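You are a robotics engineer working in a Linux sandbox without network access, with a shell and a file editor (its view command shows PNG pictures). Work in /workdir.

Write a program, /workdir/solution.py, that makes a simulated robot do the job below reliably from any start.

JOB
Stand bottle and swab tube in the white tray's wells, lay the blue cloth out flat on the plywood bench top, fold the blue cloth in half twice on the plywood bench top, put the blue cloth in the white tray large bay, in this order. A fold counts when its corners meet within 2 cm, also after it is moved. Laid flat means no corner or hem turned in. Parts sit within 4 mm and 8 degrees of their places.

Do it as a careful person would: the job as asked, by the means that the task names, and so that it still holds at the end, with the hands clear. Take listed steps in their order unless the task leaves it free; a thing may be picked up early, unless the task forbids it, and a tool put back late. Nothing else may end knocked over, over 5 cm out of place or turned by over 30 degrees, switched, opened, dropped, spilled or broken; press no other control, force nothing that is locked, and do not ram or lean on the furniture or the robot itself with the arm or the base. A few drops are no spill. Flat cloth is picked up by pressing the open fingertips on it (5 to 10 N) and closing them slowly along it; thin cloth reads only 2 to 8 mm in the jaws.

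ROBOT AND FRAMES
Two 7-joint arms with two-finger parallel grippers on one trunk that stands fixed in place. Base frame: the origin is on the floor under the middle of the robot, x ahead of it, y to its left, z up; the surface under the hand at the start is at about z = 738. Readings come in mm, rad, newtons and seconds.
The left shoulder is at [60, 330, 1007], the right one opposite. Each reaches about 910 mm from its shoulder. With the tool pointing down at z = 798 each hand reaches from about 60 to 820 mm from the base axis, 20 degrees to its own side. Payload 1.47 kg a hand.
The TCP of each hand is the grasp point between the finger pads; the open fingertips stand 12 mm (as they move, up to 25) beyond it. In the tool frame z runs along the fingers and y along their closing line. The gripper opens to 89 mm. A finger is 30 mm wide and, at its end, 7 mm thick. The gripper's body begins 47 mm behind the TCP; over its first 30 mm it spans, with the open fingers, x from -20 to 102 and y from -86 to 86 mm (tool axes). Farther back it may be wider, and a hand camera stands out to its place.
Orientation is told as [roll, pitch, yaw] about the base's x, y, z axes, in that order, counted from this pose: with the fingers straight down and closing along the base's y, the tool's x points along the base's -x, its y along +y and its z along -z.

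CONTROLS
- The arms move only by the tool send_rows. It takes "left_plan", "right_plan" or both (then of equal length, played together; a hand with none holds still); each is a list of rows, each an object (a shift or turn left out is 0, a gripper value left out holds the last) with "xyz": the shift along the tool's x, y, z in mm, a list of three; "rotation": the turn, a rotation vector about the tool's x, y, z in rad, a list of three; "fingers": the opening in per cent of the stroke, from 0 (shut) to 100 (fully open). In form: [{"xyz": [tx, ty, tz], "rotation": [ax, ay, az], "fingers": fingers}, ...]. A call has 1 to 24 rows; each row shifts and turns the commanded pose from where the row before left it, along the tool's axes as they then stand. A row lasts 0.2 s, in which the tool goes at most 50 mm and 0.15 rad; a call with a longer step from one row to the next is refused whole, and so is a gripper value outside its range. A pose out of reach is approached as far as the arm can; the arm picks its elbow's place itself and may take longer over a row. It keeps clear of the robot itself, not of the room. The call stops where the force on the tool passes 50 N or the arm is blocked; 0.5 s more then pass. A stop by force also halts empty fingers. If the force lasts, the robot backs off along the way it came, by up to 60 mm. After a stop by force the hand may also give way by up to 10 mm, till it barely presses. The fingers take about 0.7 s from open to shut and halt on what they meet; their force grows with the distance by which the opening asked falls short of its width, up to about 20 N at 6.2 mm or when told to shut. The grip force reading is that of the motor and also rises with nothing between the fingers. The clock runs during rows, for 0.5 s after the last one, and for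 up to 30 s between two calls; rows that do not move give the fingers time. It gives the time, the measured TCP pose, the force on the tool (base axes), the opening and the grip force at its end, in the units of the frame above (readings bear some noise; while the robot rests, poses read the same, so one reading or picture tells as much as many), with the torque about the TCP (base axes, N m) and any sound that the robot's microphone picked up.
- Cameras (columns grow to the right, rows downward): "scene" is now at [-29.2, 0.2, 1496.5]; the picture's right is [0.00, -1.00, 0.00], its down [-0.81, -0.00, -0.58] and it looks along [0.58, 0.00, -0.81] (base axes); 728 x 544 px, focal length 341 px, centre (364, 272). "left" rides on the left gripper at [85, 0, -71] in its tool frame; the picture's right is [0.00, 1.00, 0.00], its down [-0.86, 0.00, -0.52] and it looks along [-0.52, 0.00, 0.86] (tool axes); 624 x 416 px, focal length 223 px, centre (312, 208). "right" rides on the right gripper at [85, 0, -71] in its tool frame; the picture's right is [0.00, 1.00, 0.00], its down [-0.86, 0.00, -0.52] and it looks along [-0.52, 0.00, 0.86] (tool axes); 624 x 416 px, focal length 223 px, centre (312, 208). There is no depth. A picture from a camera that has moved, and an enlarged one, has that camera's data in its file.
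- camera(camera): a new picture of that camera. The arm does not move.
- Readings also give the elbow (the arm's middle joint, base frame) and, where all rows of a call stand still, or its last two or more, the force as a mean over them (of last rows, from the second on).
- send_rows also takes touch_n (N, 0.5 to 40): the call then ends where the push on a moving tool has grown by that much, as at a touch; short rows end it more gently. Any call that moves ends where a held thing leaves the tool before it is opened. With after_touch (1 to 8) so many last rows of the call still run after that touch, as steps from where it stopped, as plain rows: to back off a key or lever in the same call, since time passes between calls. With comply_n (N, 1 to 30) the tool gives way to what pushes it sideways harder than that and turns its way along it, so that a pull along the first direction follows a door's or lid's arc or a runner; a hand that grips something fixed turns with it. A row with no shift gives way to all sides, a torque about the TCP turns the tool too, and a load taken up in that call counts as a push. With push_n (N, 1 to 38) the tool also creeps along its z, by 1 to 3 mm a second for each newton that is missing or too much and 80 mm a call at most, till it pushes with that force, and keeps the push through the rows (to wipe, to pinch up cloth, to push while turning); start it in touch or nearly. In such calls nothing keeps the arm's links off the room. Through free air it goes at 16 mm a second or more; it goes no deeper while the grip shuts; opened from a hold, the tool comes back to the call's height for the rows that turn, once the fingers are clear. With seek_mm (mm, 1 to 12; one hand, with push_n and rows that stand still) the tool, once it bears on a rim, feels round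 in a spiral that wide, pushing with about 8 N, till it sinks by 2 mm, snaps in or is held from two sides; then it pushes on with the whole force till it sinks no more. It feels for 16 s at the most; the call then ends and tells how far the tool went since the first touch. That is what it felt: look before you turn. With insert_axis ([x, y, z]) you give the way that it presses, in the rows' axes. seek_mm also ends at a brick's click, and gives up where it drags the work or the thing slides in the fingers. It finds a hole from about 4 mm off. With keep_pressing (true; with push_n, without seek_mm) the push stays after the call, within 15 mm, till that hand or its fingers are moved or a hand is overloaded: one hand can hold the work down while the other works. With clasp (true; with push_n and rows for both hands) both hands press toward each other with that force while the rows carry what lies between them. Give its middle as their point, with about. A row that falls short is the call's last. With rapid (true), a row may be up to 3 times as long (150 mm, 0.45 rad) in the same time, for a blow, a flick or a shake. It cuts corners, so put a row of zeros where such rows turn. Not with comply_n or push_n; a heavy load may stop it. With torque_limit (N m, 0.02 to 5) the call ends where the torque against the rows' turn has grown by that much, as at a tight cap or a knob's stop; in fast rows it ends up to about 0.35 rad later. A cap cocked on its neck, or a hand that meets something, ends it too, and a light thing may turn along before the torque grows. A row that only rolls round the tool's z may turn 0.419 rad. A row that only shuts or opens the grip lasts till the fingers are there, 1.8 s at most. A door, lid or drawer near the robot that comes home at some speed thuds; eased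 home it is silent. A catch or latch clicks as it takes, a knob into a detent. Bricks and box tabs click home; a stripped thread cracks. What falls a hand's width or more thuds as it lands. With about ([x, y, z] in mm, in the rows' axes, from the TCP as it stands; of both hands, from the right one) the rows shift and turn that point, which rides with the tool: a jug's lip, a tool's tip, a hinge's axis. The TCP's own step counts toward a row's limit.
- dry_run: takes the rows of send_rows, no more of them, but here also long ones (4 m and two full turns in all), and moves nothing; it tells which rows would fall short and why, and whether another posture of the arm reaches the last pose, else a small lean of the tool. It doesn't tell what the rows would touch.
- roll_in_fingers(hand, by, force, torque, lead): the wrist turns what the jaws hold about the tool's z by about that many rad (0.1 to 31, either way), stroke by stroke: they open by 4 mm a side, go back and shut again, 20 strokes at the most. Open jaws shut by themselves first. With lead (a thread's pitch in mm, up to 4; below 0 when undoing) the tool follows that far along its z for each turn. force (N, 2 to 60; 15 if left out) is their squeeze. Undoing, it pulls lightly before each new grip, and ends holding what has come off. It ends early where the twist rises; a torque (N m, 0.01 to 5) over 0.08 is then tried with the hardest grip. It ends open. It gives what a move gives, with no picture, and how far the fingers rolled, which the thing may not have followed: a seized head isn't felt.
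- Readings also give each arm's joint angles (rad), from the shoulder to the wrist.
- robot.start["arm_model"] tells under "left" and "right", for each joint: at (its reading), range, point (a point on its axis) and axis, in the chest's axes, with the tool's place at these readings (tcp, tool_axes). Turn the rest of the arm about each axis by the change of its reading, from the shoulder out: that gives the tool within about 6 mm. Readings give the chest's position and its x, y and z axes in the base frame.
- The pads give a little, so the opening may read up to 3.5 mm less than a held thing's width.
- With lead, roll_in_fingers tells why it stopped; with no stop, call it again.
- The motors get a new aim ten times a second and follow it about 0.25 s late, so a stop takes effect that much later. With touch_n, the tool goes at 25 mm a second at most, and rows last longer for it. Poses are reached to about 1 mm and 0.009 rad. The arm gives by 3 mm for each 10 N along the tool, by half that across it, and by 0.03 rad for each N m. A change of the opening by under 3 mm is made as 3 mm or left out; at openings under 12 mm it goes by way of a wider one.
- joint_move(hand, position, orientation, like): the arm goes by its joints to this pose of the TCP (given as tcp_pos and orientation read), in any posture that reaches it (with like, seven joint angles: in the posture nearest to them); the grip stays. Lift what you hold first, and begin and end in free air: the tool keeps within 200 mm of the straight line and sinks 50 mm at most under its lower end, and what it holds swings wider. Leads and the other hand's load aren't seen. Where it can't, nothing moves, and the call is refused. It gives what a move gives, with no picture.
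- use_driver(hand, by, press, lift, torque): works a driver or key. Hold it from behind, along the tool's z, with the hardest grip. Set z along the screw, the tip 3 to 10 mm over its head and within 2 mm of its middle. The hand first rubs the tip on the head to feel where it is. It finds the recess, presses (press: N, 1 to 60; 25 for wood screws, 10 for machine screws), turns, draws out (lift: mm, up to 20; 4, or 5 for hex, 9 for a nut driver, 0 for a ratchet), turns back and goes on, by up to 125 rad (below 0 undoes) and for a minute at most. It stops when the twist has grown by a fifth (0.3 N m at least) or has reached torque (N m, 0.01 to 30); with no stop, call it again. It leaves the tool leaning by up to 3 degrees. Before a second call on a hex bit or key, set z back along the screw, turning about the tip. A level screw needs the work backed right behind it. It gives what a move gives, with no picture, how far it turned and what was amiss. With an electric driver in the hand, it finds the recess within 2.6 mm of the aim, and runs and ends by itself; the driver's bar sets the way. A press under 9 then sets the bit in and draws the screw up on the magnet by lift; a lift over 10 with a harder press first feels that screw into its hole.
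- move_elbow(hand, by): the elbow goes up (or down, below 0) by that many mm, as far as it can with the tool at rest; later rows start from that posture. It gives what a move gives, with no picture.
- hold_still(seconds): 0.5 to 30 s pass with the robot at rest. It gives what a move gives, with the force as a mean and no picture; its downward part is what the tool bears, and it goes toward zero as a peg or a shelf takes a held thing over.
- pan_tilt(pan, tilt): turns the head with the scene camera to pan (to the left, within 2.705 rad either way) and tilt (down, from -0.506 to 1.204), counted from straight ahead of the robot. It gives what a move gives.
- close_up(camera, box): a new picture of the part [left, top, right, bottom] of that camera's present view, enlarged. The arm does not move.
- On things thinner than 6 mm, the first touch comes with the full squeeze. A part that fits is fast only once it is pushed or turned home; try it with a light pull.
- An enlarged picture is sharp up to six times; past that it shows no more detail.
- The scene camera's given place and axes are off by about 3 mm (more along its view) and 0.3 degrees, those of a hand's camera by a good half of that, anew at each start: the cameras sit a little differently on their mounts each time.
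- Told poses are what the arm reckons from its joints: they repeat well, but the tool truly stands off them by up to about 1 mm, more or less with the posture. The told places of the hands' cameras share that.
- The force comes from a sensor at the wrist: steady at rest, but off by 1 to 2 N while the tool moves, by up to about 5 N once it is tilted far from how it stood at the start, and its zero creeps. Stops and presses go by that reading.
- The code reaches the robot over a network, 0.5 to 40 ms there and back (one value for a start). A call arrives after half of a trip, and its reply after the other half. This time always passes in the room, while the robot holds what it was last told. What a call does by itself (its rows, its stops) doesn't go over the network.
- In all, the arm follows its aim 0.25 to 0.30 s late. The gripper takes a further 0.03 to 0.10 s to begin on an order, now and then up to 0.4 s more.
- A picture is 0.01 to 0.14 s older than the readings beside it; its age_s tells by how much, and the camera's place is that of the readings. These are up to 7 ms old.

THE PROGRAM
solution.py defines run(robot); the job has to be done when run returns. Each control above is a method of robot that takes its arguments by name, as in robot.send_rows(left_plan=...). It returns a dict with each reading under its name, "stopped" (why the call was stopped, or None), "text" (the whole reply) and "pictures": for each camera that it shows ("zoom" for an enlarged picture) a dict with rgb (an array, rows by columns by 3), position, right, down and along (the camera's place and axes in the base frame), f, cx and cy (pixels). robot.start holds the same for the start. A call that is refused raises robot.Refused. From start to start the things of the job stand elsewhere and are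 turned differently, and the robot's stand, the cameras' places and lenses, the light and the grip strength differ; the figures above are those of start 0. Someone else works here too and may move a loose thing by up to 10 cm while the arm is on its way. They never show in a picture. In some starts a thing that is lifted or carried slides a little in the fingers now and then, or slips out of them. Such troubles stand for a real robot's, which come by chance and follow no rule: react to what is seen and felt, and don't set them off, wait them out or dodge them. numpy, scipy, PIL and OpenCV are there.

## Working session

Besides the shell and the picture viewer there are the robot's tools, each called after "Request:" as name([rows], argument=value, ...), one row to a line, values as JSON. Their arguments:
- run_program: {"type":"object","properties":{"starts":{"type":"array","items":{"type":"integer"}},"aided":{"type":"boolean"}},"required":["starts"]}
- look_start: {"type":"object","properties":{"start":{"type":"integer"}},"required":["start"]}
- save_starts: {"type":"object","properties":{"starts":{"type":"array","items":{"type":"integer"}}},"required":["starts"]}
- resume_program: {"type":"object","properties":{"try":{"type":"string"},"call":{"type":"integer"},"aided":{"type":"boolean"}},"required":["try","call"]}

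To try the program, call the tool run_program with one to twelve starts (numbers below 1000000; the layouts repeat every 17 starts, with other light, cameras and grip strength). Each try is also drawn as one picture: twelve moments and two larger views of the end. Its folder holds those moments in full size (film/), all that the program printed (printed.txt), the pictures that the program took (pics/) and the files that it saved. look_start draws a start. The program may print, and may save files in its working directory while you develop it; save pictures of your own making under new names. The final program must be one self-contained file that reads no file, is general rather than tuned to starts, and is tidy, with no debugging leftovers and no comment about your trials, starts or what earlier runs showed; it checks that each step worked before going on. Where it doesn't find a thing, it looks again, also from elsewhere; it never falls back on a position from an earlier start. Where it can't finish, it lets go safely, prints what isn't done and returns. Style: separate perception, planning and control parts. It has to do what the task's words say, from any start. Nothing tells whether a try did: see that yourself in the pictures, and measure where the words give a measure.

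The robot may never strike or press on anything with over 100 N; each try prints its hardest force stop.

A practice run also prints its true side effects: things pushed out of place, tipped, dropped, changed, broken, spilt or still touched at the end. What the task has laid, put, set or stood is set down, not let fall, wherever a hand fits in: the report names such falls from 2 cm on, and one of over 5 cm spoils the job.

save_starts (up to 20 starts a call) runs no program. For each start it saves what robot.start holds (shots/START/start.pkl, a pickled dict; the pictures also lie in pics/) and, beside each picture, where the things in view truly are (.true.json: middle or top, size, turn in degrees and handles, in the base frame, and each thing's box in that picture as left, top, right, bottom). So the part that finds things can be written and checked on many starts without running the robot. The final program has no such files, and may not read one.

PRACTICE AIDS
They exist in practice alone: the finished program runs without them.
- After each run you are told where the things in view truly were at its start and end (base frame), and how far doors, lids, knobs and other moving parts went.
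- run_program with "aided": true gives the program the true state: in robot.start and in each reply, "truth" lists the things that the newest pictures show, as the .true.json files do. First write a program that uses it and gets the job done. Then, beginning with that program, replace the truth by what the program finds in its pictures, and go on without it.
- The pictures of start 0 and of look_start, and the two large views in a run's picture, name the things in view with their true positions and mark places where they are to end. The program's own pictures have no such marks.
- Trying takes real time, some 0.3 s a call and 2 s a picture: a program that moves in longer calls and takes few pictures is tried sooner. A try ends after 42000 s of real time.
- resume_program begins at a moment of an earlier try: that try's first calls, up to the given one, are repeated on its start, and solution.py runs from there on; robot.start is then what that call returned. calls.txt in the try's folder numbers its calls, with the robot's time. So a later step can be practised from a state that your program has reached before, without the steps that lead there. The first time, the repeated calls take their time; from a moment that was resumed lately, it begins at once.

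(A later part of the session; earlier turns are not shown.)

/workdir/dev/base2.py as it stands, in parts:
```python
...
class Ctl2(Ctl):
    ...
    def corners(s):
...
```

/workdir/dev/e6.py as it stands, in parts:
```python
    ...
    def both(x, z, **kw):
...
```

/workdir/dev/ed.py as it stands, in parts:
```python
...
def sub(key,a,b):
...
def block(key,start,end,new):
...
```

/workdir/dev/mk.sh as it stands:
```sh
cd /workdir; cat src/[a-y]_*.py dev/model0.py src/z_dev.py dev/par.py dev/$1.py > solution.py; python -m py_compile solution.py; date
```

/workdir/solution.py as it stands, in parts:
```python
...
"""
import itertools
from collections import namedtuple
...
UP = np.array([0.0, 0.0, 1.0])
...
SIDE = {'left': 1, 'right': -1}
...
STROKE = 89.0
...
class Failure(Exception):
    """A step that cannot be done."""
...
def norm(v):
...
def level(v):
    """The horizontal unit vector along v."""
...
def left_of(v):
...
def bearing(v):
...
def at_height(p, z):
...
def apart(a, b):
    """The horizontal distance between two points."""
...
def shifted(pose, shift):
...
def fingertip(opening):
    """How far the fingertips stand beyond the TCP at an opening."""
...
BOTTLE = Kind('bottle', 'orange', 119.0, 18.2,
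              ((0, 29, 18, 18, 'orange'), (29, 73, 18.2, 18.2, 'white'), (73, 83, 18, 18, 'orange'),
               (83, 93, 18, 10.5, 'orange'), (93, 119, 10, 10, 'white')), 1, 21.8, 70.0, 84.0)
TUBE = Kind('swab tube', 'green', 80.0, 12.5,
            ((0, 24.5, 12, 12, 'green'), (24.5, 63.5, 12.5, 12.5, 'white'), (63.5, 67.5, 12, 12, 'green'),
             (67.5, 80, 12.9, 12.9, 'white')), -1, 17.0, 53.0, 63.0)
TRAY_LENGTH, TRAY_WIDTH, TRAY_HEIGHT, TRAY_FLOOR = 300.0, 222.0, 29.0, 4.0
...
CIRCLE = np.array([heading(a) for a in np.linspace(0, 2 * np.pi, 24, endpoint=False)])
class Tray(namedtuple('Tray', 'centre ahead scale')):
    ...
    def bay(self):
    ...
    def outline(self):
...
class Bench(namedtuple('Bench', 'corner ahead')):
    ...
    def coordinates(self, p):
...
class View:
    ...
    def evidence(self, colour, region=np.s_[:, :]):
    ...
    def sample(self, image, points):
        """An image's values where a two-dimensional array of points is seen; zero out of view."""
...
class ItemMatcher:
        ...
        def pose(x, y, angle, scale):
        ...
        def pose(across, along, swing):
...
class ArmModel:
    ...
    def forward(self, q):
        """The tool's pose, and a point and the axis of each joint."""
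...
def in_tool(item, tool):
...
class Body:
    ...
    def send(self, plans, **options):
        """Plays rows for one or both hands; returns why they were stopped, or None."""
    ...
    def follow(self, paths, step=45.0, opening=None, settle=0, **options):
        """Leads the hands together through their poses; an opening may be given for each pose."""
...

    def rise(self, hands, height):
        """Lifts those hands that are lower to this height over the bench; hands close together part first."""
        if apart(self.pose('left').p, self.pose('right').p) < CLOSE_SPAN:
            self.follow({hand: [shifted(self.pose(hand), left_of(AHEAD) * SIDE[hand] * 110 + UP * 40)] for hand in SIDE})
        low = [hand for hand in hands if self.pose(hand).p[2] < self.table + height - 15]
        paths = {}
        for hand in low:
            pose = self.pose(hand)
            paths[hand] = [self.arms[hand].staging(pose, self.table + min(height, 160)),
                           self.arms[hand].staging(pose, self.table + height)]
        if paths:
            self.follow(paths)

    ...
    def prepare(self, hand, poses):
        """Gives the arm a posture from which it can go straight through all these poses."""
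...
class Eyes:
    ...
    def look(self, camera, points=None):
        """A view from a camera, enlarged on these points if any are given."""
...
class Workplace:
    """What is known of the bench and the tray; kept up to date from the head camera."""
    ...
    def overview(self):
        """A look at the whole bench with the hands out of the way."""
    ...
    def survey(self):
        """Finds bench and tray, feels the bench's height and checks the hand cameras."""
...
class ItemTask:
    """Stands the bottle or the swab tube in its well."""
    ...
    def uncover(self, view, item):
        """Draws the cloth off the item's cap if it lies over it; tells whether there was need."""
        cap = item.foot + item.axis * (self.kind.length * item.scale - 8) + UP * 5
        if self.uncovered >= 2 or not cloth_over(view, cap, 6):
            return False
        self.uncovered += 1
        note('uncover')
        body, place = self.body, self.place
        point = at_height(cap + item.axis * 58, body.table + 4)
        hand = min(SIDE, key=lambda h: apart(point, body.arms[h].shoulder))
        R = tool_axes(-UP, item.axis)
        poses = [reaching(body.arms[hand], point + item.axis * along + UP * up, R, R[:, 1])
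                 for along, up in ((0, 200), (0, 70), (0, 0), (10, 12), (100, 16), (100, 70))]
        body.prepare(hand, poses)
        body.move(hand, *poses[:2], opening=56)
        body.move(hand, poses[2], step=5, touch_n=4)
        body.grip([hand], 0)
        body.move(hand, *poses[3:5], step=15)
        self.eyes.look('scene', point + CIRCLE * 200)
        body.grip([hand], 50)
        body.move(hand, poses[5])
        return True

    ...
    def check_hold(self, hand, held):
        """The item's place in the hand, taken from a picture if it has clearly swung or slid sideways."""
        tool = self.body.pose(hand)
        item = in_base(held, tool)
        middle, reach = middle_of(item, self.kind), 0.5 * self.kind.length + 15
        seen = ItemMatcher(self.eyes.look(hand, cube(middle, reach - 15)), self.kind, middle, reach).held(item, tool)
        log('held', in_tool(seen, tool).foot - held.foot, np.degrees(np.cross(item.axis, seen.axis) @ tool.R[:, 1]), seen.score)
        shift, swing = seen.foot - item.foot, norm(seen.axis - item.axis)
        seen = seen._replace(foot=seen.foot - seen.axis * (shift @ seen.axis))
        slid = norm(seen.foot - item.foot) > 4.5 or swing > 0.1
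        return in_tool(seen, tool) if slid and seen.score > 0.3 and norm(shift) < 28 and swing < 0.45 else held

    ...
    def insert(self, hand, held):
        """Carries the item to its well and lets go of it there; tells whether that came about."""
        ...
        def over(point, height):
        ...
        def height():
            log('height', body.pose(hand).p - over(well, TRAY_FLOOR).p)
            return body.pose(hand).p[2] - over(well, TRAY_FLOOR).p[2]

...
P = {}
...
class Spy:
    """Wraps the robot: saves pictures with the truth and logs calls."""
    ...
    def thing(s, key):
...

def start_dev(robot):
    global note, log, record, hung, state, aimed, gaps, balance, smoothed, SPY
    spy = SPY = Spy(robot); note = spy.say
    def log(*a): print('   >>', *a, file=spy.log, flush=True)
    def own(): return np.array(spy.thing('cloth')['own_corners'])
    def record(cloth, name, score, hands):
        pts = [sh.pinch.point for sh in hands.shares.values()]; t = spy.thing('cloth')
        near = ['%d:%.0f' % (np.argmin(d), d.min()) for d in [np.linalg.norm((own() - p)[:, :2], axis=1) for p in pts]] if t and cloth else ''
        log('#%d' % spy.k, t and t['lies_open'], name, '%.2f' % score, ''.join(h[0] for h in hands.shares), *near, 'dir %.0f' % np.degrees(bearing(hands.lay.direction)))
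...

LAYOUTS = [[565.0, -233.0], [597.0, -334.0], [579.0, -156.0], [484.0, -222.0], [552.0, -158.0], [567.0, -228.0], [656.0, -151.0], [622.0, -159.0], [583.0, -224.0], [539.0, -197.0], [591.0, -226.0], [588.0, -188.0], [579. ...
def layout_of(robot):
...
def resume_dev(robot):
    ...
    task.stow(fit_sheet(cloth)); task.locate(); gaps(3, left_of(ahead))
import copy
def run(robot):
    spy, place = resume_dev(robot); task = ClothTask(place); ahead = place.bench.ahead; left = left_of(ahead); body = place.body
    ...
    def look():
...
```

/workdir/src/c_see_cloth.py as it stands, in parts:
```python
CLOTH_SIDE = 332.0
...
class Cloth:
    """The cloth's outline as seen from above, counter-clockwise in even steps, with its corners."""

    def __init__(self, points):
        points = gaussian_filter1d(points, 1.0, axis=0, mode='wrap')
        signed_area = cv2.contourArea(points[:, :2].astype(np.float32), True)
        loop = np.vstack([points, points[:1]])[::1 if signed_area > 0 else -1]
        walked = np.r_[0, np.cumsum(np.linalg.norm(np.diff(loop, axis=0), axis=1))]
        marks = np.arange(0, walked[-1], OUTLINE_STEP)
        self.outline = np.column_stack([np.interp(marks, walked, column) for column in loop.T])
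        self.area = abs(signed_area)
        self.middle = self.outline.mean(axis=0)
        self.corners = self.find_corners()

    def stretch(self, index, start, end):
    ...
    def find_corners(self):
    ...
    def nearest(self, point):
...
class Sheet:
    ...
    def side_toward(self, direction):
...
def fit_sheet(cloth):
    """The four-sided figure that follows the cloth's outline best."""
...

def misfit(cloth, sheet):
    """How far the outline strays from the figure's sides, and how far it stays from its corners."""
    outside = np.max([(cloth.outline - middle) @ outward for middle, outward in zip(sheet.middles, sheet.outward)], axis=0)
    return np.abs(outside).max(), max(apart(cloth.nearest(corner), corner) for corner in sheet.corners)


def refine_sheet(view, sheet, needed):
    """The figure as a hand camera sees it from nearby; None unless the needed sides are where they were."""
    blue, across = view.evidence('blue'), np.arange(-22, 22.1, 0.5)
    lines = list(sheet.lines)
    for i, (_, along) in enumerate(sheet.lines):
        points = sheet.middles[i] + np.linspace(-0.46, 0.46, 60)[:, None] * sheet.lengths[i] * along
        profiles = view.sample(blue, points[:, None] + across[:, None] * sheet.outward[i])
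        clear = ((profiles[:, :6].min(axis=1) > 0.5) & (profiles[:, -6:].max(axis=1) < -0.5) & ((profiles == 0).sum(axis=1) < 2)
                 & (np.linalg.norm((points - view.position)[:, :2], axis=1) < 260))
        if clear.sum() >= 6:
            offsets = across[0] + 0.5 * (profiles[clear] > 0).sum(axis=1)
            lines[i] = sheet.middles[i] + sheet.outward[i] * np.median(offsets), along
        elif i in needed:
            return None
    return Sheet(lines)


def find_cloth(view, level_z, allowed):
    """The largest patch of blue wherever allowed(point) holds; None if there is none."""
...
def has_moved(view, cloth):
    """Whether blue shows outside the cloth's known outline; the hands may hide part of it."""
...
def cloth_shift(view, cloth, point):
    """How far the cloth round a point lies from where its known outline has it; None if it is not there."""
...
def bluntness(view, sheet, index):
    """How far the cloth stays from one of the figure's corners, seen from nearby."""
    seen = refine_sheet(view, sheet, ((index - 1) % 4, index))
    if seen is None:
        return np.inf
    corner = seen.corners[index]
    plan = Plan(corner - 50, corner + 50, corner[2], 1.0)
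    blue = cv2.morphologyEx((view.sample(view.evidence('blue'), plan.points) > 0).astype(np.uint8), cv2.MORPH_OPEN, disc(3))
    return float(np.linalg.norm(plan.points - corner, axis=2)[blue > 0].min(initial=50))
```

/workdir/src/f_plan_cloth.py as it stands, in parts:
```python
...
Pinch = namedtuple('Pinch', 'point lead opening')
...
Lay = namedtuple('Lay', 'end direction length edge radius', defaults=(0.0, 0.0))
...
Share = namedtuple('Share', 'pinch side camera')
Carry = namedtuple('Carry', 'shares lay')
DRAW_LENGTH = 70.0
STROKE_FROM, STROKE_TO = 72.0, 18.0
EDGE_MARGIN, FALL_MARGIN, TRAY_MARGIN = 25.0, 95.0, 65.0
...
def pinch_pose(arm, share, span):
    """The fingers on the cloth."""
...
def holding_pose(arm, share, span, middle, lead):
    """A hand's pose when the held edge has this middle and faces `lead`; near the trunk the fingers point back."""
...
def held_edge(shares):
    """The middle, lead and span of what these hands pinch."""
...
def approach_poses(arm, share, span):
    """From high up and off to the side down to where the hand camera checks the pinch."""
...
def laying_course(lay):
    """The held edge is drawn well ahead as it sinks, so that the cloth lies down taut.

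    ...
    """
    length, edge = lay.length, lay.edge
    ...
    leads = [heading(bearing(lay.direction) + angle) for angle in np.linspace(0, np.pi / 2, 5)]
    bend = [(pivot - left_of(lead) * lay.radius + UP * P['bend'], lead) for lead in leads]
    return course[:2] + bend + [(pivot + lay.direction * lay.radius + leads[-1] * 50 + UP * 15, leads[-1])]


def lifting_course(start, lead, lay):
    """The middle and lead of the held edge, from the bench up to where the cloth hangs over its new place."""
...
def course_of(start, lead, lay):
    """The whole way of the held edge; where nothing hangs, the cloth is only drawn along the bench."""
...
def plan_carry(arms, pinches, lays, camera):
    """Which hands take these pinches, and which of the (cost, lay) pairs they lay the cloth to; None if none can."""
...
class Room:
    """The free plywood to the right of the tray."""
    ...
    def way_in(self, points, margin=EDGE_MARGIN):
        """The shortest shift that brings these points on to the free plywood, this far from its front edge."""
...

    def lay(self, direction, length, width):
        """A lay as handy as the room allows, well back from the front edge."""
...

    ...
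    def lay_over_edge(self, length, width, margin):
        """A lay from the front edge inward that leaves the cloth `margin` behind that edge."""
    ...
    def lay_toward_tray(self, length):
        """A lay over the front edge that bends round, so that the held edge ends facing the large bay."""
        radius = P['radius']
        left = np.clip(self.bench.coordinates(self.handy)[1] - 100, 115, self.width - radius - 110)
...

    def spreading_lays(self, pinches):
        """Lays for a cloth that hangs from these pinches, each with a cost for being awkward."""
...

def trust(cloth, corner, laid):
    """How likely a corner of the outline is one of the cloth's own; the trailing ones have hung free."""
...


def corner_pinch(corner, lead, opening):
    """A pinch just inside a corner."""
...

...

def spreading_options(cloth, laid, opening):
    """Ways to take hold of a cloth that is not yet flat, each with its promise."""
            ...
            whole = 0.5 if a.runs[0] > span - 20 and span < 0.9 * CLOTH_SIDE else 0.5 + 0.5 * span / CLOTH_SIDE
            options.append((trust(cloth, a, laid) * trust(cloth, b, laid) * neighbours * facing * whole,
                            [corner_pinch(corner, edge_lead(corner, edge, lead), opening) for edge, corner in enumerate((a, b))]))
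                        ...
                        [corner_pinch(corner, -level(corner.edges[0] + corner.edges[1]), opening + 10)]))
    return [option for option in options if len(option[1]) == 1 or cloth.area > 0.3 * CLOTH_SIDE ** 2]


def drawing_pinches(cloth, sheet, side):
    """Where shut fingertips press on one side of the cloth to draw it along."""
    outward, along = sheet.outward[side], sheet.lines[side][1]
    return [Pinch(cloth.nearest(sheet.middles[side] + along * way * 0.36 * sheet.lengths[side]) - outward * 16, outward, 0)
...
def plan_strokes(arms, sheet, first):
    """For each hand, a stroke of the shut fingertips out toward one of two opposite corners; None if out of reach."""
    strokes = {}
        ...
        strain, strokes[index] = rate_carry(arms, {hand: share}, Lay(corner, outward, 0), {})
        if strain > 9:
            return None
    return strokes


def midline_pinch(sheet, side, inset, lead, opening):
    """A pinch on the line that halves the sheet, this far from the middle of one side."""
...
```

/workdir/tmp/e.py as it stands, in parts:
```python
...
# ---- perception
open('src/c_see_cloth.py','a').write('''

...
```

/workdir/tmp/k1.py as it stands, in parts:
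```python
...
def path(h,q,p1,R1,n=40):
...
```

View /workdir/tmp/a.png

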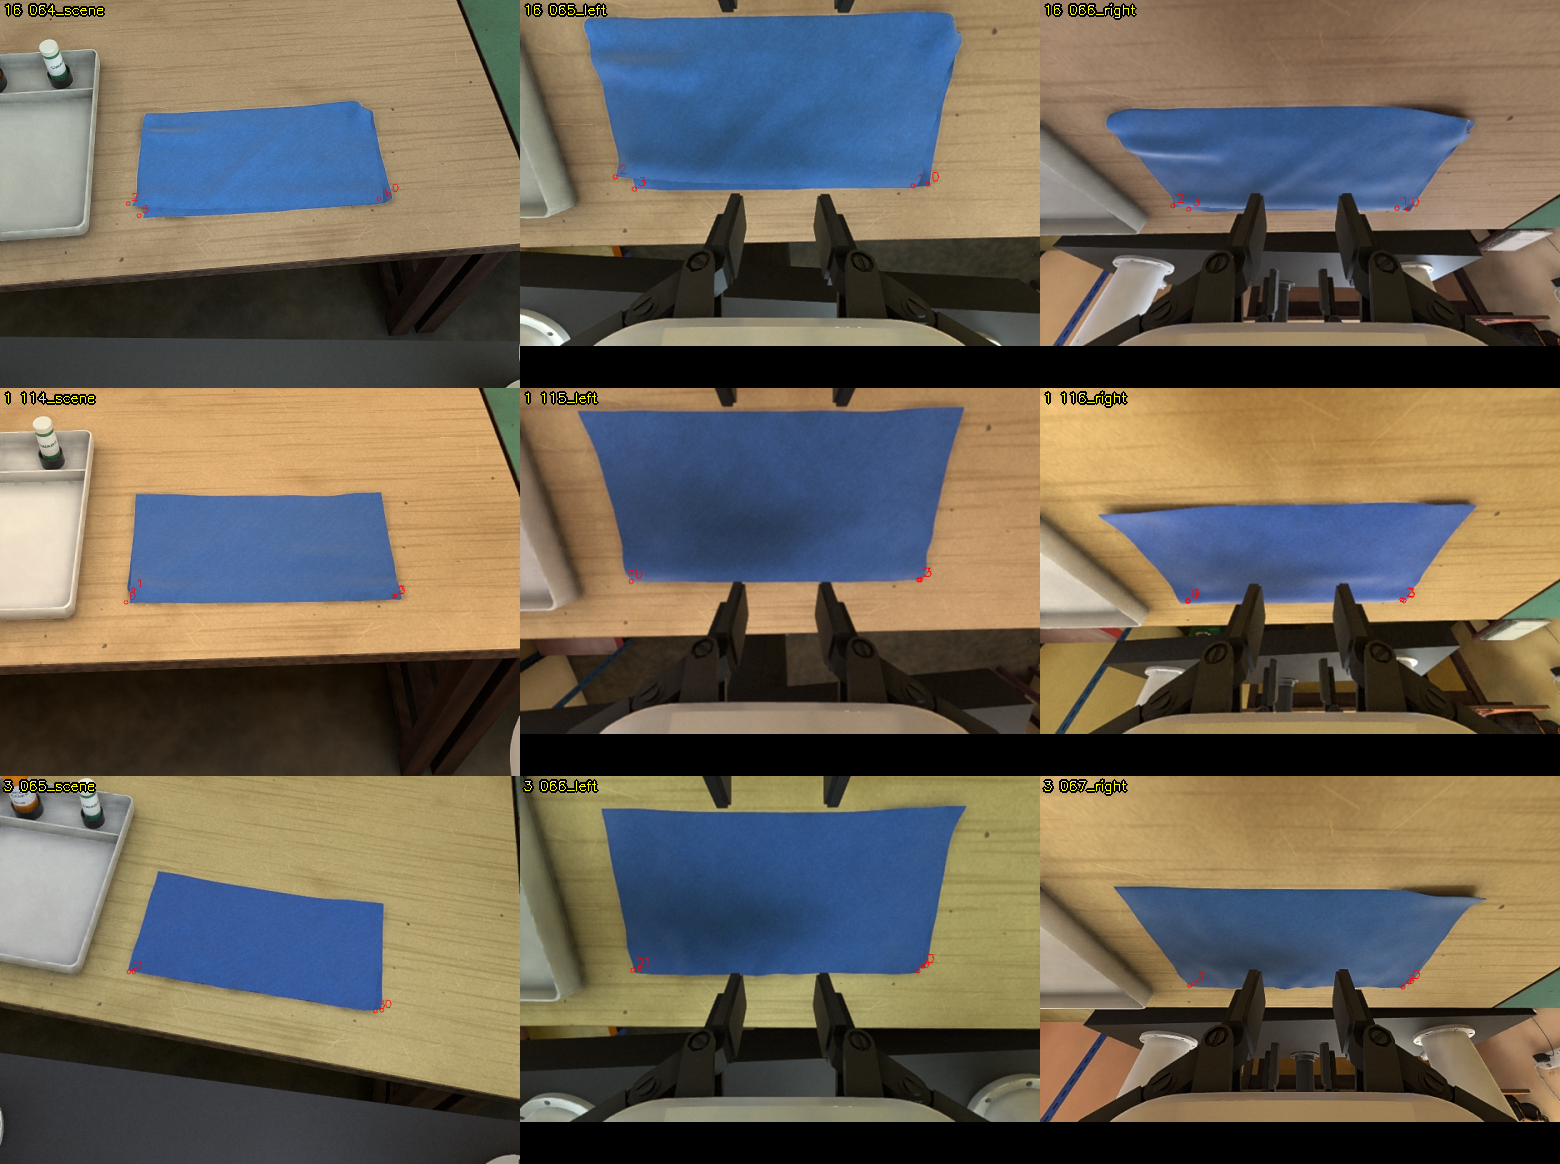

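```bash
cd /workdir && rm -rf tmp/src_v3 && cp -r src tmp/src_v3 && cat > src/i_job_cloth.py <<'E'


PINCH_FORCE, WIPE_FORCE, SLOW_PINCH = 7.0, 4.0, 3.5
# What the jaws read at least on one layer of cloth, on two layers, and on a wad.
ONE_LAYER, TWO_LAYERS, WAD = 1.3, 2.65, 6.5


class ClothHands:
    """Pinches the cloth off the bench, lets it hang and lays it down again, with one hand or both."""

    def __init__(self, place, carry):
        self.body, self.eyes = place.body, place.eyes
        self.shares, self.lay = carry
        self.opening = max(share.pinch.opening for share in self.shares.values())
        self.start, self.lead, self.span = held_edge(list(self.shares.values()))

    def only(self, hands):
        """The same work, done by these hands alone."""
        part = copy.copy(self)
        part.shares = {hand: self.shares[hand] for hand in hands}
        return part

    def paths(self, course):
        return {hand: [holding_pose(self.body.arms[hand], share, self.span, *step) for step in course]
                for hand, share in self.shares.items()}

    def holds(self):
        return all(self.body.opening(hand) > ONE_LAYER for hand in self.shares)

    def approach(self):
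        body = self.body
        onward = self.paths(course_of(self.start, self.lead, self.lay))
        paths = {hand: approach_poses(body.arms[hand], share, self.span) for hand, share in self.shares.items()}
        for hand, share in self.shares.items():
            body.prepare(hand, paths[hand] + [pinch_pose(body.arms[hand], share, self.span)] + onward[hand])
        return body.follow(paths, opening=self.opening, settle=1) is None

    def aim(self, points):
        """Moves the pinches to these points."""
        self.shares = {hand: share._replace(pinch=share.pinch._replace(point=points[hand]))
                       for hand, share in self.shares.items()}
        self.start, self.lead, self.span = held_edge(list(self.shares.values()))

    def aim_at_cloth(self, cloth):
        """Corrects the pinches by the hand cameras; tells whether the cloth still lies there."""
        shifts = {hand: cloth_shift(self.eyes.look(hand, share.pinch.point + CIRCLE * 90), cloth, share.pinch.point)
                  for hand, share in self.shares.items()}
        if any(shift is None for shift in shifts.values()) and has_moved(self.eyes.look('scene'), cloth):
            note('The cloth has moved.')
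            return False
        self.aim({hand: share.pinch.point + (0 if shifts[hand] is None else shifts[hand]) for hand, share in self.shares.items()})
        return True

    def aim_at_sheet(self, sheet):
        """Corrects the pinches by the sheet's sides as the hand cameras see them; tells whether they do."""
        points = {}
        for hand, share in self.shares.items():
            point, front = share.pinch.point, sheet.side_toward(share.pinch.lead)
            seen = refine_sheet(self.eyes.look(hand), sheet, (front, (front + 2) % 4))
            if seen is None:
                note('The cloth has moved.')
                return False
            depths = np.sum((sheet.middles - point) * sheet.outward, axis=1)
            weights = np.roll(depths, 2) / (depths + np.roll(depths, 2))
            points[hand] = point + weights * np.sum((seen.middles - sheet.middles) * sheet.outward, axis=1) @ sheet.outward
        self.aim(points)
        return True

    def bear_down(self, force):
        self.body.send({hand: [{}, {}] for hand in self.shares}, push_n=force)

    def press(self, force):
        body = self.body
        poses = {hand: pinch_pose(body.arms[hand], share, self.span) for hand, share in self.shares.items()}
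        body.follow({hand: [shifted(pose, UP * 30)] for hand, pose in poses.items()}, step=30, opening=self.opening)
        body.follow({hand: [pose] for hand, pose in poses.items()}, step=5, touch_n=force)
        self.bear_down(force)

    def slide_fingers(self, start, end, pace, pinned=False):
        """Changes the opening with the fingertips pressed on the cloth; if `pinned`, the trailing one stays put."""
        count, plans = max(1, int(abs(end - start) / pace)), {}
        for hand, share in self.shares.items():
            shift = self.body.pose(hand).R.T @ share.pinch.lead * pinned * (end - start) / count / 2
            plans[hand] = [{}, {}] + [{'xyz': shift.tolist(), 'fingers': 100 * opening / STROKE}
                                      for opening in np.linspace(start, end, count + 1)[1:]]
        self.body.send(plans, push_n=PINCH_FORCE)

    def pinch(self, pace, pinned=False):
        """Presses the open fingertips on the cloth and closes them along it."""
        self.press(PINCH_FORCE)
        self.slide_fingers(self.opening, 12, pace, pinned)
        self.body.send({hand: [{'xyz': [0, 0, -0.25 * PINCH_FORCE]}, {'xyz': [0, 0, -0.01]}, {'fingers': 0}]
                        for hand in self.shares})

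    def unpinch(self):
        """Undoes a pinch: the opening fingertips smooth the gathered cloth out again."""
        self.slide_fingers(4, self.opening + 4, 6)
        self.body.lift_off(self.shares, 40)

    def take_hold(self, thinnest, tries, pinned=False):
        """Pinches the flat cloth and lifts it a little; a hand that then holds too little or a wad pinches again."""
        hands = self
        for tries_left in reversed(range(tries)):
            hands.pinch(SLOW_PINCH, pinned)
            self.rise(20)
            hands = self.only(hand for hand in self.shares if not thinnest < self.body.opening(hand) < WAD)
            if not hands.shares:
                return True
            self.rise(-20)
            (hands if tries_left else self).unpinch()
        return False

    def holds_evenly(self):
        """Whether as much cloth lies before the lifted line as behind it."""
        self.rise(25)
        return all(abs(lopsidedness(self.eyes.look(hand), share.pinch.point, share.pinch.lead, self.start)) < MOST_LOPSIDED
                   for hand, share in self.shares.items())

    def rise(self, height):
        self.body.follow({hand: [shifted(self.body.pose(hand), UP * height)] for hand in self.shares}, step=20, settle=1)

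    def carry(self, course, step):
        """Goes through a course to its end, also if the cloth slips or an arm falls short on the way."""
        paths = self.paths(course)
        for _ in range(6):
            self.body.follow(paths, step=step)
            points = np.mean([[pose.p for pose in poses] for poses in paths.values()], axis=0)
            gaps = np.linalg.norm(points - np.mean([self.body.pose(hand).p for hand in paths], axis=0), axis=1)
            if gaps[-1] < 8:
                return
            paths = {hand: poses[min(int(np.argmin(gaps)) + 1, len(poses) - 1):] for hand, poses in paths.items()}

    def lift(self):
        self.carry(lifting_course(self.start, self.lead, self.lay), 35)

    def lift_straight(self):
        course = lifting_course(self.start, self.lead, self.lay)
        self.span *= 1.012
        self.carry([(at_height(self.start, course[-1][0][2]), self.lead)], 20)
        self.carry(course[2:], 20)

    def stretch(self):
        """Draws the hands apart until the held edge is taut."""
        if len(self.shares) == 2 and self.holds():
            self.span = 1.12 * CLOTH_SIDE
            self.body.follow(self.paths(lifting_course(self.start, self.lead, self.lay)[-1:]), step=4, touch_n=2.2)
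            tips = [pose.p + pose.R[:, 2] * fingertip(0) for pose in map(self.body.pose, self.shares)]
            self.span = apart(*tips) - 5

    def lay_down(self):
        course = laying_course(self.lay)
        if self.holds():
            self.carry(course[:1], 30)
        self.carry(course[1:] if self.holds() else course[2:], 25)
        self.let_go(60)

    def let_go(self, opening):
        """Opens the fingers while they move on, so that the pinched fold falls forward."""
        end, ahead = laying_course(self.lay)[-1]
        away = [(end + ahead * opening * along + UP * up, ahead) for along, up in ((0.17, 0), (0.33, 0), (0.47, 0), (0.5, 42), (0.5, 90))]
        self.body.follow(self.paths(away), opening=[opening * share for share in (0.45, 0.85, 1, 1, 1)], step=26)

    def draw(self):
        """Presses the shut fingertips on the cloth and draws it along the bench."""
        body, shift = self.body, at_height(self.lay.end - self.start, 0)
        self.press(WIPE_FORCE)
        body.follow({hand: [shifted(body.pose(hand), shift)] for hand in self.shares}, step=10, push_n=WIPE_FORCE)
        body.lift_off(self.shares, 60)

    def stroke(self, height):
        """Skims outward just over the cloth, which pushes a curled corner open, and presses that down."""
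        body, way = self.body, self.lead * (STROKE_FROM - STROKE_TO)
        body.lift_off(self.shares, height)
        body.follow({hand: [shifted(body.pose(hand), way), shifted(body.pose(hand), way + UP * (1 - height))]
                     for hand in self.shares}, step=8)
        self.bear_down(WIPE_FORCE)

    def lead_in(self):
        """Draws the folded cloth by its raised spine over the tray's rim and lets go of it inside."""
        start, lay, high = at_height(self.body.pose(*self.shares).p, self.body.table), self.lay, UP * (TRAY_HEIGHT + 26)
        self.carry([(start + self.lead * 10 + UP * 25, self.lead), (start + self.lead * 50 + high, self.lead)]
                   + [(lay.end - lay.direction * before + high, lay.direction) for before in (90, 25)] + laying_course(lay)[-1:], 15)
        self.let_go(28)


class ClothTask:
    """Lays the cloth out flat, folds it twice and puts it into the tray's large bay."""

    def __init__(self, place):
        self.place, self.body, self.eyes = place, place.body, place.eyes
        self.chance = np.random.default_rng(0)
        self.cloth = self.room = None

    def locate(self):
        """Brings the knowledge of the cloth and of the room round it up to date."""
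        place, height = self.place, self.body.table + 2
        for _ in range(3):
            cloth = find_cloth(place.overview(), height, place.on_bench) or find_cloth(self.eyes.look('scene'), height, place.on_bench)
            if cloth is not None:
                self.cloth = find_cloth(self.eyes.look('scene', cloth.middle + CIRCLE * 300), height, place.on_bench) or cloth
                self.room = Room(self.body.arms, place.bench, place.tray)
                return
        raise Failure('the cloth is not in sight')

    def hands_for(self, pinches, lays, camera=1):
        carry = plan_carry(self.body.arms, pinches, lays, camera) if all(map(self.room.is_clear, pinches)) else None
        return carry and ClothHands(self.place, carry)

    def shake_out(self, laid, blunt, setbacks):
        """Hangs the cloth from the best hold within reach and lays it down drawn out; the lay's direction, if that came about."""
        options = spreading_options(self.cloth, laid, blunt, 44 + 8 * (setbacks % 2))
        for _, pinches in sorted(options, key=lambda option: -option[0] * self.chance.lognormal(0, 0.3 * min(setbacks, 4))):
            hands = self.hands_for(pinches, self.room.spreading_lays(pinches))
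            if hands:
                break
        else:
            raise Failure('the cloth lies out of reach')
        if not (hands.approach() and hands.aim_at_cloth(self.cloth)):
            return None
        hands.pinch(STROKE)
        if not hands.holds():
            hands.unpinch()
            return None
        hands.lift()
        hands.stretch()
        hands.lay_down()
        return hands.lay.direction

    def draw(self, shift):
        """Draws the cloth along the bench by the side that faces this way."""
        pinches = drawing_pinches(self.cloth, self.cloth.sheet.side_toward(shift))
        end = (pinches[0].point + pinches[1].point) / 2 + shift
        hands = self.hands_for(pinches, [(0, Lay(end, pinches[0].lead, 0))])
        if hands and hands.approach() and hands.aim_at_cloth(self.cloth):
            hands.draw()
        self.locate()

    def smooth_corners(self, first, pull, height):
        """Strokes two opposite corners open, each while the other hand holds the cloth, and draws them `pull` apart.

        Returns each corner with how blunt it then is, or nothing if the strokes did not come about.
        """
        sheet = self.cloth.sheet
        pair = {index: ClothHands(self.place, carry) for index, carry in plan_strokes(self.body.arms, sheet, first).items()}
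        seen = []
        if pair and all(hands.approach() and hands.aim_at_cloth(self.cloth) for hands in pair.values()):
            for hands in pair.values():
                hands.press(WIPE_FORCE)
            for hands in pair.values():
                hands.stroke(height)
            if pull > 3:
                self.body.follow({hand: [shifted(self.body.pose(hand), hands.lead * pull / 2)]
                                  for hands in pair.values() for hand in hands.shares}, step=3, push_n=WIPE_FORCE)
            self.body.lift_off(SIDE, 100)
            seen = [(sheet.corners[index], bluntness(self.eyes.look(*hands.shares), sheet, index)) for index, hands in pair.items()]
        self.locate()
        return [(corner, value) for corner, value in seen if value is not None]

    def smooth(self, height):
        """Opens all four corners and pulls the cloth square; returns the corners that were checked, as above."""
        sheet = self.cloth.sheet
        longer = int(np.argmax(sheet.diagonals))
        along = sheet.corners[longer] - sheet.middle
        seen = self.smooth_corners(longer, 0, height)
        sheet = self.cloth.sheet
        other = int(np.argmin(np.abs((sheet.corners[:2] - sheet.middle) @ along)))
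        pull = min(1.3 * (sheet.diagonals.mean() - sheet.diagonals[other]), 30)
        return seen + self.smooth_corners(other, pull, height) if self.lies_open() else seen

    def lies_open(self):
        return is_open(self.cloth) and self.room.holds(self.cloth.sheet.corners)

    def spread(self):
        """Lays the cloth out flat on the free plywood."""
        laid, best, setbacks, smoothings = None, 0.0, 0, 0
        for _ in range(SPREADING_MOVES):
            sheet, blunt = self.cloth.sheet, []
            if self.cloth.share > 0.8 and (laid is not None or not self.room.holds(sheet.corners)):
                back = np.zeros(3) if laid is None else sheet.outward[sheet.side_toward(-laid)] * DRAW_LENGTH
                self.draw(back + self.room.way_in(sheet.corners + back))
            for height in STROKE_HEIGHTS:
                if self.lies_open():
                    seen = self.smooth(height)
                    blunt = [corner for corner, value in seen if value > 8.5 + smoothings / 3]
                    if len(seen) == 4 and not blunt and self.lies_open() and is_flat(self.cloth, smoothings):
                        return
                    smoothings += 1
            setbacks, best = (0, self.cloth.share) if self.cloth.share > best + 0.04 or blunt else (setbacks + 1, best)
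            laid = self.shake_out(laid, blunt, setbacks)
            self.locate()
        raise Failure('the cloth could not be laid flat')

    def fold(self, pinches, lay, camera, thinnest):
        """Both hands pinch up the line that halves the cloth and lay it down again doubled; tells whether they did."""
        hands = self.hands_for(pinches, [(0, lay)], camera)
        done = bool(hands) and hands.approach() and hands.aim_at_sheet(self.cloth.sheet) and hands.take_hold(thinnest, 4)
        if done and not hands.holds_evenly():
            hands.rise(-45)
            hands.unpinch()
            done = False
        if done:
            hands.lift_straight()
            hands.lay_down()
        self.locate()
        return done

    def fold_across(self):
        pinches = midline_pinches(self.cloth.sheet, self.place.bench.ahead, 44, (22, 22), 4)
        return self.fold(pinches, self.room.lay_over_edge(CLOTH_SIDE / 2 - 22, CLOTH_SIDE, 80), 1, ONE_LAYER)

    def fold_again(self):
        pinches = midline_pinches(self.cloth.sheet, left_of(self.place.bench.ahead), 46, (25, 20), 2)
        return self.fold(pinches, self.room.lay_toward_tray(CLOTH_SIDE / 2 - 23), -1, TWO_LAYERS)

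    def stow(self, depth):
        """Takes the folded cloth by the spine that faces the tray and leads it into the large bay."""
        hands = ClothHands(self.place, plan_stowing(self.cloth.sheet, self.place.tray, depth))
        if hands.approach() and hands.aim_at_sheet(self.cloth.sheet) and hands.take_hold(TWO_LAYERS, 1, True):
            hands.lead_in()
        self.locate()

    def fold_and_stow(self):
        """Takes the flat cloth on, step by step, for as long as it keeps its shape; tells whether it ends in the bay."""
        side = self.cloth.sheet.lengths.mean()
        if not self.fold_across():
            return False
        for _ in range(4):
            if not is_folded(self.cloth, side, side / 2):
                return False
            if self.fold_again():
                break
        for depth in (30, 36, 42, 33):
            if not is_folded(self.cloth, side / 2, side / 2) or lies_in_bay(self.cloth, self.place.tray):
                break
            self.stow(depth)
        return is_folded(self.cloth, side / 2 + 4, side / 2 + 4) and lies_in_bay(self.cloth, self.place.tray)

    def run(self):
        self.locate()
        for _ in range(FOLDING_ATTEMPTS):
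            self.spread()
            if self.fold_and_stow():
                return True
            note('The cloth has to be laid out again.')
        return False
E
python - <<'E'
import sys; sys.path.insert(0,'dev')
from ed import *
sub('a','import itertools','import copy\nimport itertools')
sub('i',"ONE_LAYER, TWO_LAYERS, WAD = 1.3, 2.65, 6.5\n","ONE_LAYER, TWO_LAYERS, WAD = 1.3, 2.65, 6.5\nMOST_LOPSIDED = 14.0\nSTROKE_HEIGHTS = 5.0, 4.0\nSPREADING_MOVES, FOLDING_ATTEMPTS = 20, 5\n")
sub('c',"""        self.area = abs(signed_area)
        self.middle = self.outline.mean(axis=0)
        self.corners = self.find_corners()
""","""        self.share = abs(signed_area) / CLOTH_SIDE ** 2
        self.middle = self.outline.mean(axis=0)
        self.corners = self.find_corners()
        self.sheet = fit_sheet(self)
""")
sub('c','''    """The cloth's outline as seen from above, counter-clockwise in even steps, with its corners."""''','''    """The cloth's outline as seen from above, counter-clockwise in even steps, and the share of its area that shows."""''')
block('c','def misfit(','def refine_sheet','''def misfit(cloth):
    """How far the outline strays from its figure's sides, and how far it stays from its corners."""
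    sheet = cloth.sheet
    outside = np.max([(cloth.outline - middle) @ outward for middle, outward in zip(sheet.middles, sheet.outward)], axis=0)
    return np.abs(outside).max(), max(apart(cloth.nearest(corner), corner) for corner in sheet.corners)


def is_open(cloth):
    """Whether the cloth lies in one layer, but for ripples and curled corners."""
    return cloth.share > 0.92 and np.ptp(cloth.sheet.lengths) < 22 and misfit(cloth)[1] < 32


def is_flat(cloth, slack):
    """Whether the cloth shows its whole square, with no hem turned in."""
    sheet = cloth.sheet
    return (cloth.share > 0.96 - 0.005 * slack and np.ptp(sheet.lengths) < 13 + slack / 2
            and np.ptp(sheet.diagonals) < 16 + slack and misfit(cloth)[0] < 9 + slack / 3)


def is_folded(cloth, length, width):
    """Whether the outline is a clean rectangle of this size, with no layer standing out."""
    sides = cloth.sheet.lengths
    excess = np.roll(sides, int(sides[1::2].sum() > sides[::2].sum())) - [length, width, length, width]
    stray, corner = misfit(cloth)
    return -22 < excess.min() and excess.max() < 16 and stray < 15 and corner < 17


def lies_in_bay(cloth, tray):
    offsets = (cloth.outline - tray.bay()) @ tray.ahead
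    return max(map(tray.distance, cloth.outline)) < 4 and offsets.max() < tray.scale * TRAY_WIDTH / 2 + 8


''')
sub('c','''seen from nearby."""
    seen = refine_sheet(view, sheet, ((index - 1) % 4, index))
    if seen is None:
        return np.inf''','''seen from nearby; None if it is not there."""
    seen = refine_sheet(view, sheet, ((index - 1) % 4, index))
    if seen is None:
        return None''')
open('src/c_see_cloth.py','a').write('''

def lopsidedness(view, point, lead, middle):
    """How much farther the cloth reaches ahead of a raised point than behind it."""
    blue, reaches = view.evidence('blue'), []
    starts = point + np.arange(4, 24, 2)[:, None, None] * level(middle - point)
    for way in (1, -1):
        profiles = view.sample(blue, starts + np.arange(80, 200)[:, None] * way * lead)
        reaches.append(np.median((profiles > 0).sum(axis=1)))
    return float(reaches[0] - reaches[1])
''')
sub('f',"UP * P['bend']","UP * 35")
sub('f',"radius = P['radius']","radius = 100")
block('f','def trust(','def corner_pinch','''def trust(cloth, corner, laid, blunt):
    """How likely a corner of the outline is one of the cloth's own; the trailing ones have hung free.

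    A corner known to be turned in opens only if it hangs free.
    """
    if any(apart(corner.point, point) < 70 for point in blunt):
        return 0.02
    trailing = laid is not None and corner.point @ laid < (cloth.outline @ laid).min() + 20
    return float(1 / (1 + np.exp(4.5 - corner.boldness - 1.6 * cloth.share - 1.2 * trailing)))


''')
s=open('src/f_plan_cloth.py').read()
s=s.replace("trust(cloth, a, laid)","trust(cloth, a, laid, blunt)").replace("trust(cloth, b, laid)","trust(cloth, b, laid, blunt)").replace("trust(cloth, corner, laid)","trust(cloth, corner, laid, blunt)").replace("def spreading_options(cloth, laid, opening)","def spreading_options(cloth, laid, blunt, opening)").replace("cloth.area > 0.3 * CLOTH_SIDE ** 2","cloth.share > 0.3")
open('src/f_plan_cloth.py','w').write(s)
sub('f','''def drawing_pinches(cloth, sheet, side):
    """Where shut fingertips press on one side of the cloth to draw it along."""
''','''def drawing_pinches(cloth, side):
    """Where shut fingertips press on one side of the cloth to draw it along."""
    sheet = cloth.sheet
''')
sub('f','two opposite corners; None if out of reach.','two opposite corners, if both are within reach.')
sub('f',"""        if strain > 9:
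            return None
    return strokes""","""        if strain > 9:
            return {}
    return strokes""")
block('f','def midline_pinch(',None,'''def midline_pinches(sheet, lead, opening, insets, behind):
    """Pinches just behind the line that halves the sheet, near its left and right end as seen along `lead`."""
    pinches, left = [], sheet.side_toward(left_of(lead))
    for side, inset in zip((left, (left + 2) % 4), insets):
        inward = level(sheet.middles[side - 2] - sheet.middles[side])
        ahead = left_of(inward) * np.sign(left_of(inward) @ lead)
        pinches.append(Pinch(sheet.middles[side] + inward * inset - ahead * behind, ahead, opening))
    return pinches


def plan_stowing(sheet, tray, depth):
    """The left hand takes the spine that faces the tray, with one finger `depth` inside it, and lays it in the bay."""
    left, opening = left_of(tray.ahead), depth + 12
    side = sheet.side_toward(left)
    pinch = Pinch(sheet.middles[side] - sheet.outward[side] * (depth - opening / 2), sheet.outward[side], opening)
    return Carry({'left': Share(pinch, 1, 1)}, Lay(tray.bay() + left * 55 + UP * TRAY_FLOOR, left, CLOTH_SIDE / 2 - 30))
''')
sub('f','''    def lay(self, direction, length, width):''','''    def holds(self, points):
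        """Whether these points lie on the plywood and clear of the tray."""
        return norm(self.way_in(points)) < EDGE_MARGIN

    def lay(self, direction, length, width):''')
sub('g','''    def rise(self, hands, height):''','''    def lift_off(self, hands, height):
        """Raises hands that press on something by this much, taking the load off slowly."""
        heights = [*np.arange(0.5, 3.1, 0.5), height]
        self.follow({hand: [shifted(self.pose(hand), UP * up) for up in heights] for hand in hands}, step=20, settle=1)

    def rise(self, hands, height):''')
sub('h',"        note('uncover')\n","")
sub('h',"        self.eyes.look('scene', point + CIRCLE * 200)\n","")
sub('h',"        log('held', in_tool(seen, tool).foot - held.foot, np.degrees(np.cross(item.axis, seen.axis) @ tool.R[:, 1]), seen.score)\n","")
sub('h',"            log('height', body.pose(hand).p - over(well, TRAY_FLOOR).p)\n","")
block('z','def start_dev(robot):','LAYOUTS =','''def hook(owner, name, before=None, after=None):
    f = owner[name] if isinstance(owner, dict) else getattr(owner, name)
    def g(*a, **k):
        if before: before(*a, **k)
        r = f(*a, **k)
        if after: after(r, *a, **k)
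        return r
    owner.__setitem__(name, g) if isinstance(owner, dict) else setattr(owner, name, g)


def start_dev(robot):
    global note, log, gaps, SPY
    import sys
    spy = SPY = Spy(robot); G = globals()
    def note(*a): spy.say(*[{'The cloth has to be laid out again.': 'AGAIN', 'The cloth has moved.': 'MOVED', 'The bottle slipped.': 'Bslip', 'The swab tube slipped.': 'Tslip'}.get(w, w) for w in a])
    def log(*a): print('   >>', *a, file=spy.log, flush=True)
    def say(*a): print(*a, end=' '); log('say', *a)
    def own(): return np.array(spy.thing('cloth')['own_corners'])
    def record(hands):
        name = sys._getframe(2).f_code.co_name; pts = [sh.pinch.point for sh in hands.shares.values()]; t = spy.thing('cloth')
        name = {'shake_out': ('single', 'pair')[len(pts) - 1], 'fold': 'fold%d' % (1 + bool(hands.lay.radius)), '<genexpr>': 'stroke'}.get(name, name)
        near = ['%d:%.0f' % (np.argmin(d), d.min()) for d in [np.linalg.norm((own() - p)[:, :2], axis=1) for p in pts]] if t else ''
        log('#%d' % spy.k, t and t['lies_open'], name, ''.join(h[0] for h in hands.shares), *near, 'lead %.0f dir %.0f' % (np.degrees(bearing(hands.lead)), np.degrees(bearing(hands.lay.direction))))
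        if name != 'stroke': print({'single': 's', 'pair': 'p', 'draw': 'D'}.get(name, name), end=' ')
        pickle.dump({'name': name, 'score': 0, 'pinches': [tuple(sh.pinch)[:2] for sh in hands.shares.values()], 'lay': tuple(hands.lay)}, open('act%03d.pkl' % spy.k, 'wb'))
    hook(ClothHands, 'approach', record)
    def state(r, task):
        t = spy.thing('cloth'); c = task.cloth
        log('state A %.2f' % c.share, c.sheet.lengths, np.array(misfit(c)), t and t['own_corners']); log('diag', c.sheet.diagonals, 'at', np.array(task.place.bench.coordinates(c.middle)), 'room %.0f' % task.room.width)
        print('%.0f' % (100 * (t['lies_open'] if t else c.share)), end=' ')
    hook(ClothTask, 'locate', None, state)
    hook(ClothTask, 'hands_for', None, lambda r, task, pinches, *a: r or log('cannot', [p.point for p in pinches]))
    hook(ItemTask, 'uncover', None, lambda r, *a: r and say('unc'))
    hook(ItemTask, 'lay_handier', lambda *a: say('handier'))
    hook(G, 'bluntness', None, lambda r, *a: say('b%.0f' % r if r is not None else 'b?'))
    hook(G, 'lopsidedness', None, lambda r, *a: say('e%.0f' % r))
    hook(G, 'cloth_shift', None, lambda r, *a: log('shift', r))
    hook(G, 'plan_strokes', None, lambda r, *a: r or say('nostroke'))
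    hook(ClothHands, 'unpinch', lambda h: say('un(%s)' % ' '.join('%s%.1f' % (k[0], h.body.opening(k)) for k in h.shares)))
    spy.layer = np.arange(4) * 0.01
    def held(r, hands, *a):
        if r: say('o', *[hands.body.opening(h) for h in hands.shares])
    hook(ClothHands, 'take_hold', None, held)
    def aimed(hands):
        if not hands.lay.radius: spy.layer = np.arange(4) * 0.01
        if spy.thing('cloth'):
            spy.layer = np.where((own() - hands.start) @ hands.lead < 0, round(spy.layer.max()) + 1 + spy.layer, round(spy.layer.max()) - spy.layer); log('layers', spy.layer)
    hook(ClothHands, 'lift_straight', aimed)
    def gaps(n, lead=None):
        if not spy.thing('cloth'): return
        o = own(); pairs = sorted(itertools.combinations(range(4), 2), key=lambda p: apart(o[p[0]], o[p[1]]))
        if n == 0:
            say('z%.0f' % (o[:, 2].max() - spy.body.table), 'diag %.0f %.0f' % (norm(o[0] - o[2]), norm(o[1] - o[3])))
        elif n == 1:
            d = [o[max(p, key=lambda i: spy.layer[i])] - o[min(p, key=lambda i: spy.layer[i])] for p in pairs[:2]]
            say('G1', *['(%.0f %.0f)' % (-v @ lead, v @ left_of(lead)) for v in d])
        else:
            say('G%d=%.0f' % (n, max(norm(o[i] - o[j]) for i, j in pairs))); q = o[np.argsort(spy.layer)]; q = q - q[0]
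            log('offsets', *['(%.0f %.0f %.0f)' % (-v @ lead, v @ left_of(lead), v[2]) for v in q[1:]])
    hook(ClothTask, 'fold_across', lambda t: gaps(0), lambda r, t: r and gaps(1, t.place.bench.ahead))
    hook(ClothTask, 'fold_again', None, lambda r, t: r and gaps(2, left_of(t.place.bench.ahead)))
    hook(ClothTask, 'stow', None, lambda r, t, *a: gaps(3, left_of(t.place.bench.ahead)))
    place = Workplace(spy); spy.body = place.body
    return spy, place

''')
E
cat > dev/par.py <<'E'
FOLDING_ATTEMPTS = 2
SPREADING_MOVES = 12
E
cat > dev/x5.py <<'E'
def run(robot):
    spy, place = start_dev(robot)
    try:
        place.survey()
        ok = [ItemTask(place, kind).run() for kind in (BOTTLE, TUBE)]
        if not all(ok): print('items', ok)
        print(ClothTask(place).run())
    except Failure as e: print(e)
    except Exception:
        print(traceback.format_exc()[-500:])
E
cat > dev/x9.py <<'E'
def run(robot):
    spy, place = resume_dev(robot)
    print(ClothTask(place).run())
E
sh dev/mk.sh x9; python -m pyflakes solution.py 2>/dev/null | head; grep -n "P\[" src/*.py; grep -n "\.area\|log(" src/[a-y]*.py | head
```

```text
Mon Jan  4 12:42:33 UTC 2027
src/b_perception.py:71:        log = np.log(self.rgb + 8)
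src/b_perception.py:91:        warm = (red - blue > 0.25) & (red > -0.05) & (light > np.log(70)) & ~self.hidden[region]
```

Request:
resume_program(try="021_start9", call=205, aided=true)

```text
start 9: the program ran to its end; ended at 834 s after 254 calls; force stops 0; side effects: none; picture: runs/042_start9/film.png
truly, at the start (base frame, mm): orange cleaner bottle middle [377.0, -159.0, 764.0], turned -95.0 degrees; green swab tube middle [368.0, -230.0, 758.0], turned -112.0 degrees; blue cloth middle [539.0, -197.0, 766.0], its own corners [[655.0, -269.0, 746.0], [617.0, -182.0, 746.0], [471.0, -121.0, 750.0], [481.0, -253.0, 752.0]], 28% lying open; plywood bench top top [683.0, 240.0, 745.0], turned -94.0 degrees; white tray large bay top [458.0, 355.0, 749.0], turned -94.0 degrees; white cleaning tray middle [495.0, 353.0, 760.0], turned -94.0 degrees
truly, at the end (base frame, mm): orange cleaner bottle middle [609.0, 398.0, 809.0], turned -80.0 degrees; green swab tube middle [597.0, 294.0, 790.0], turned -66.0 degrees; blue cloth middle [457.0, 343.0, 752.0], its own corners [[370.0, 270.0, 755.0], [370.0, 270.0, 752.0], [366.0, 282.0, 754.0], [372.0, 274.0, 756.0]], 26% lying open; plywood bench top top [683.0, 240.0, 745.0], turned -94.0 degrees; white tray large bay top [456.0, 360.0, 749.0], turned -96.0 degrees; white cleaning tray middle [493.0, 356.0, 760.0], turned -96.0 degrees; test monitor middle [649.0, -659.0, 842.0], turned -94.0 degrees
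98 b4 b3 98 b3 b11 100 b3 b12 100 b2 b3 100 p 94 D 98 b1 b5 99 b3 b5 99 z13 diag 467 469 fold1 o 2.3 2.3 e4 e-1 52 G1 (-1 1) (-5 -3) fold2 un(l2.3) o 3.6 3.9 e-4 e-5 27 G2=20 stow o 3.6 26 G3=13 True
```

```bash
cd /workdir && sh dev/mk.sh x5
```

```text
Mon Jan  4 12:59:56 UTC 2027
```

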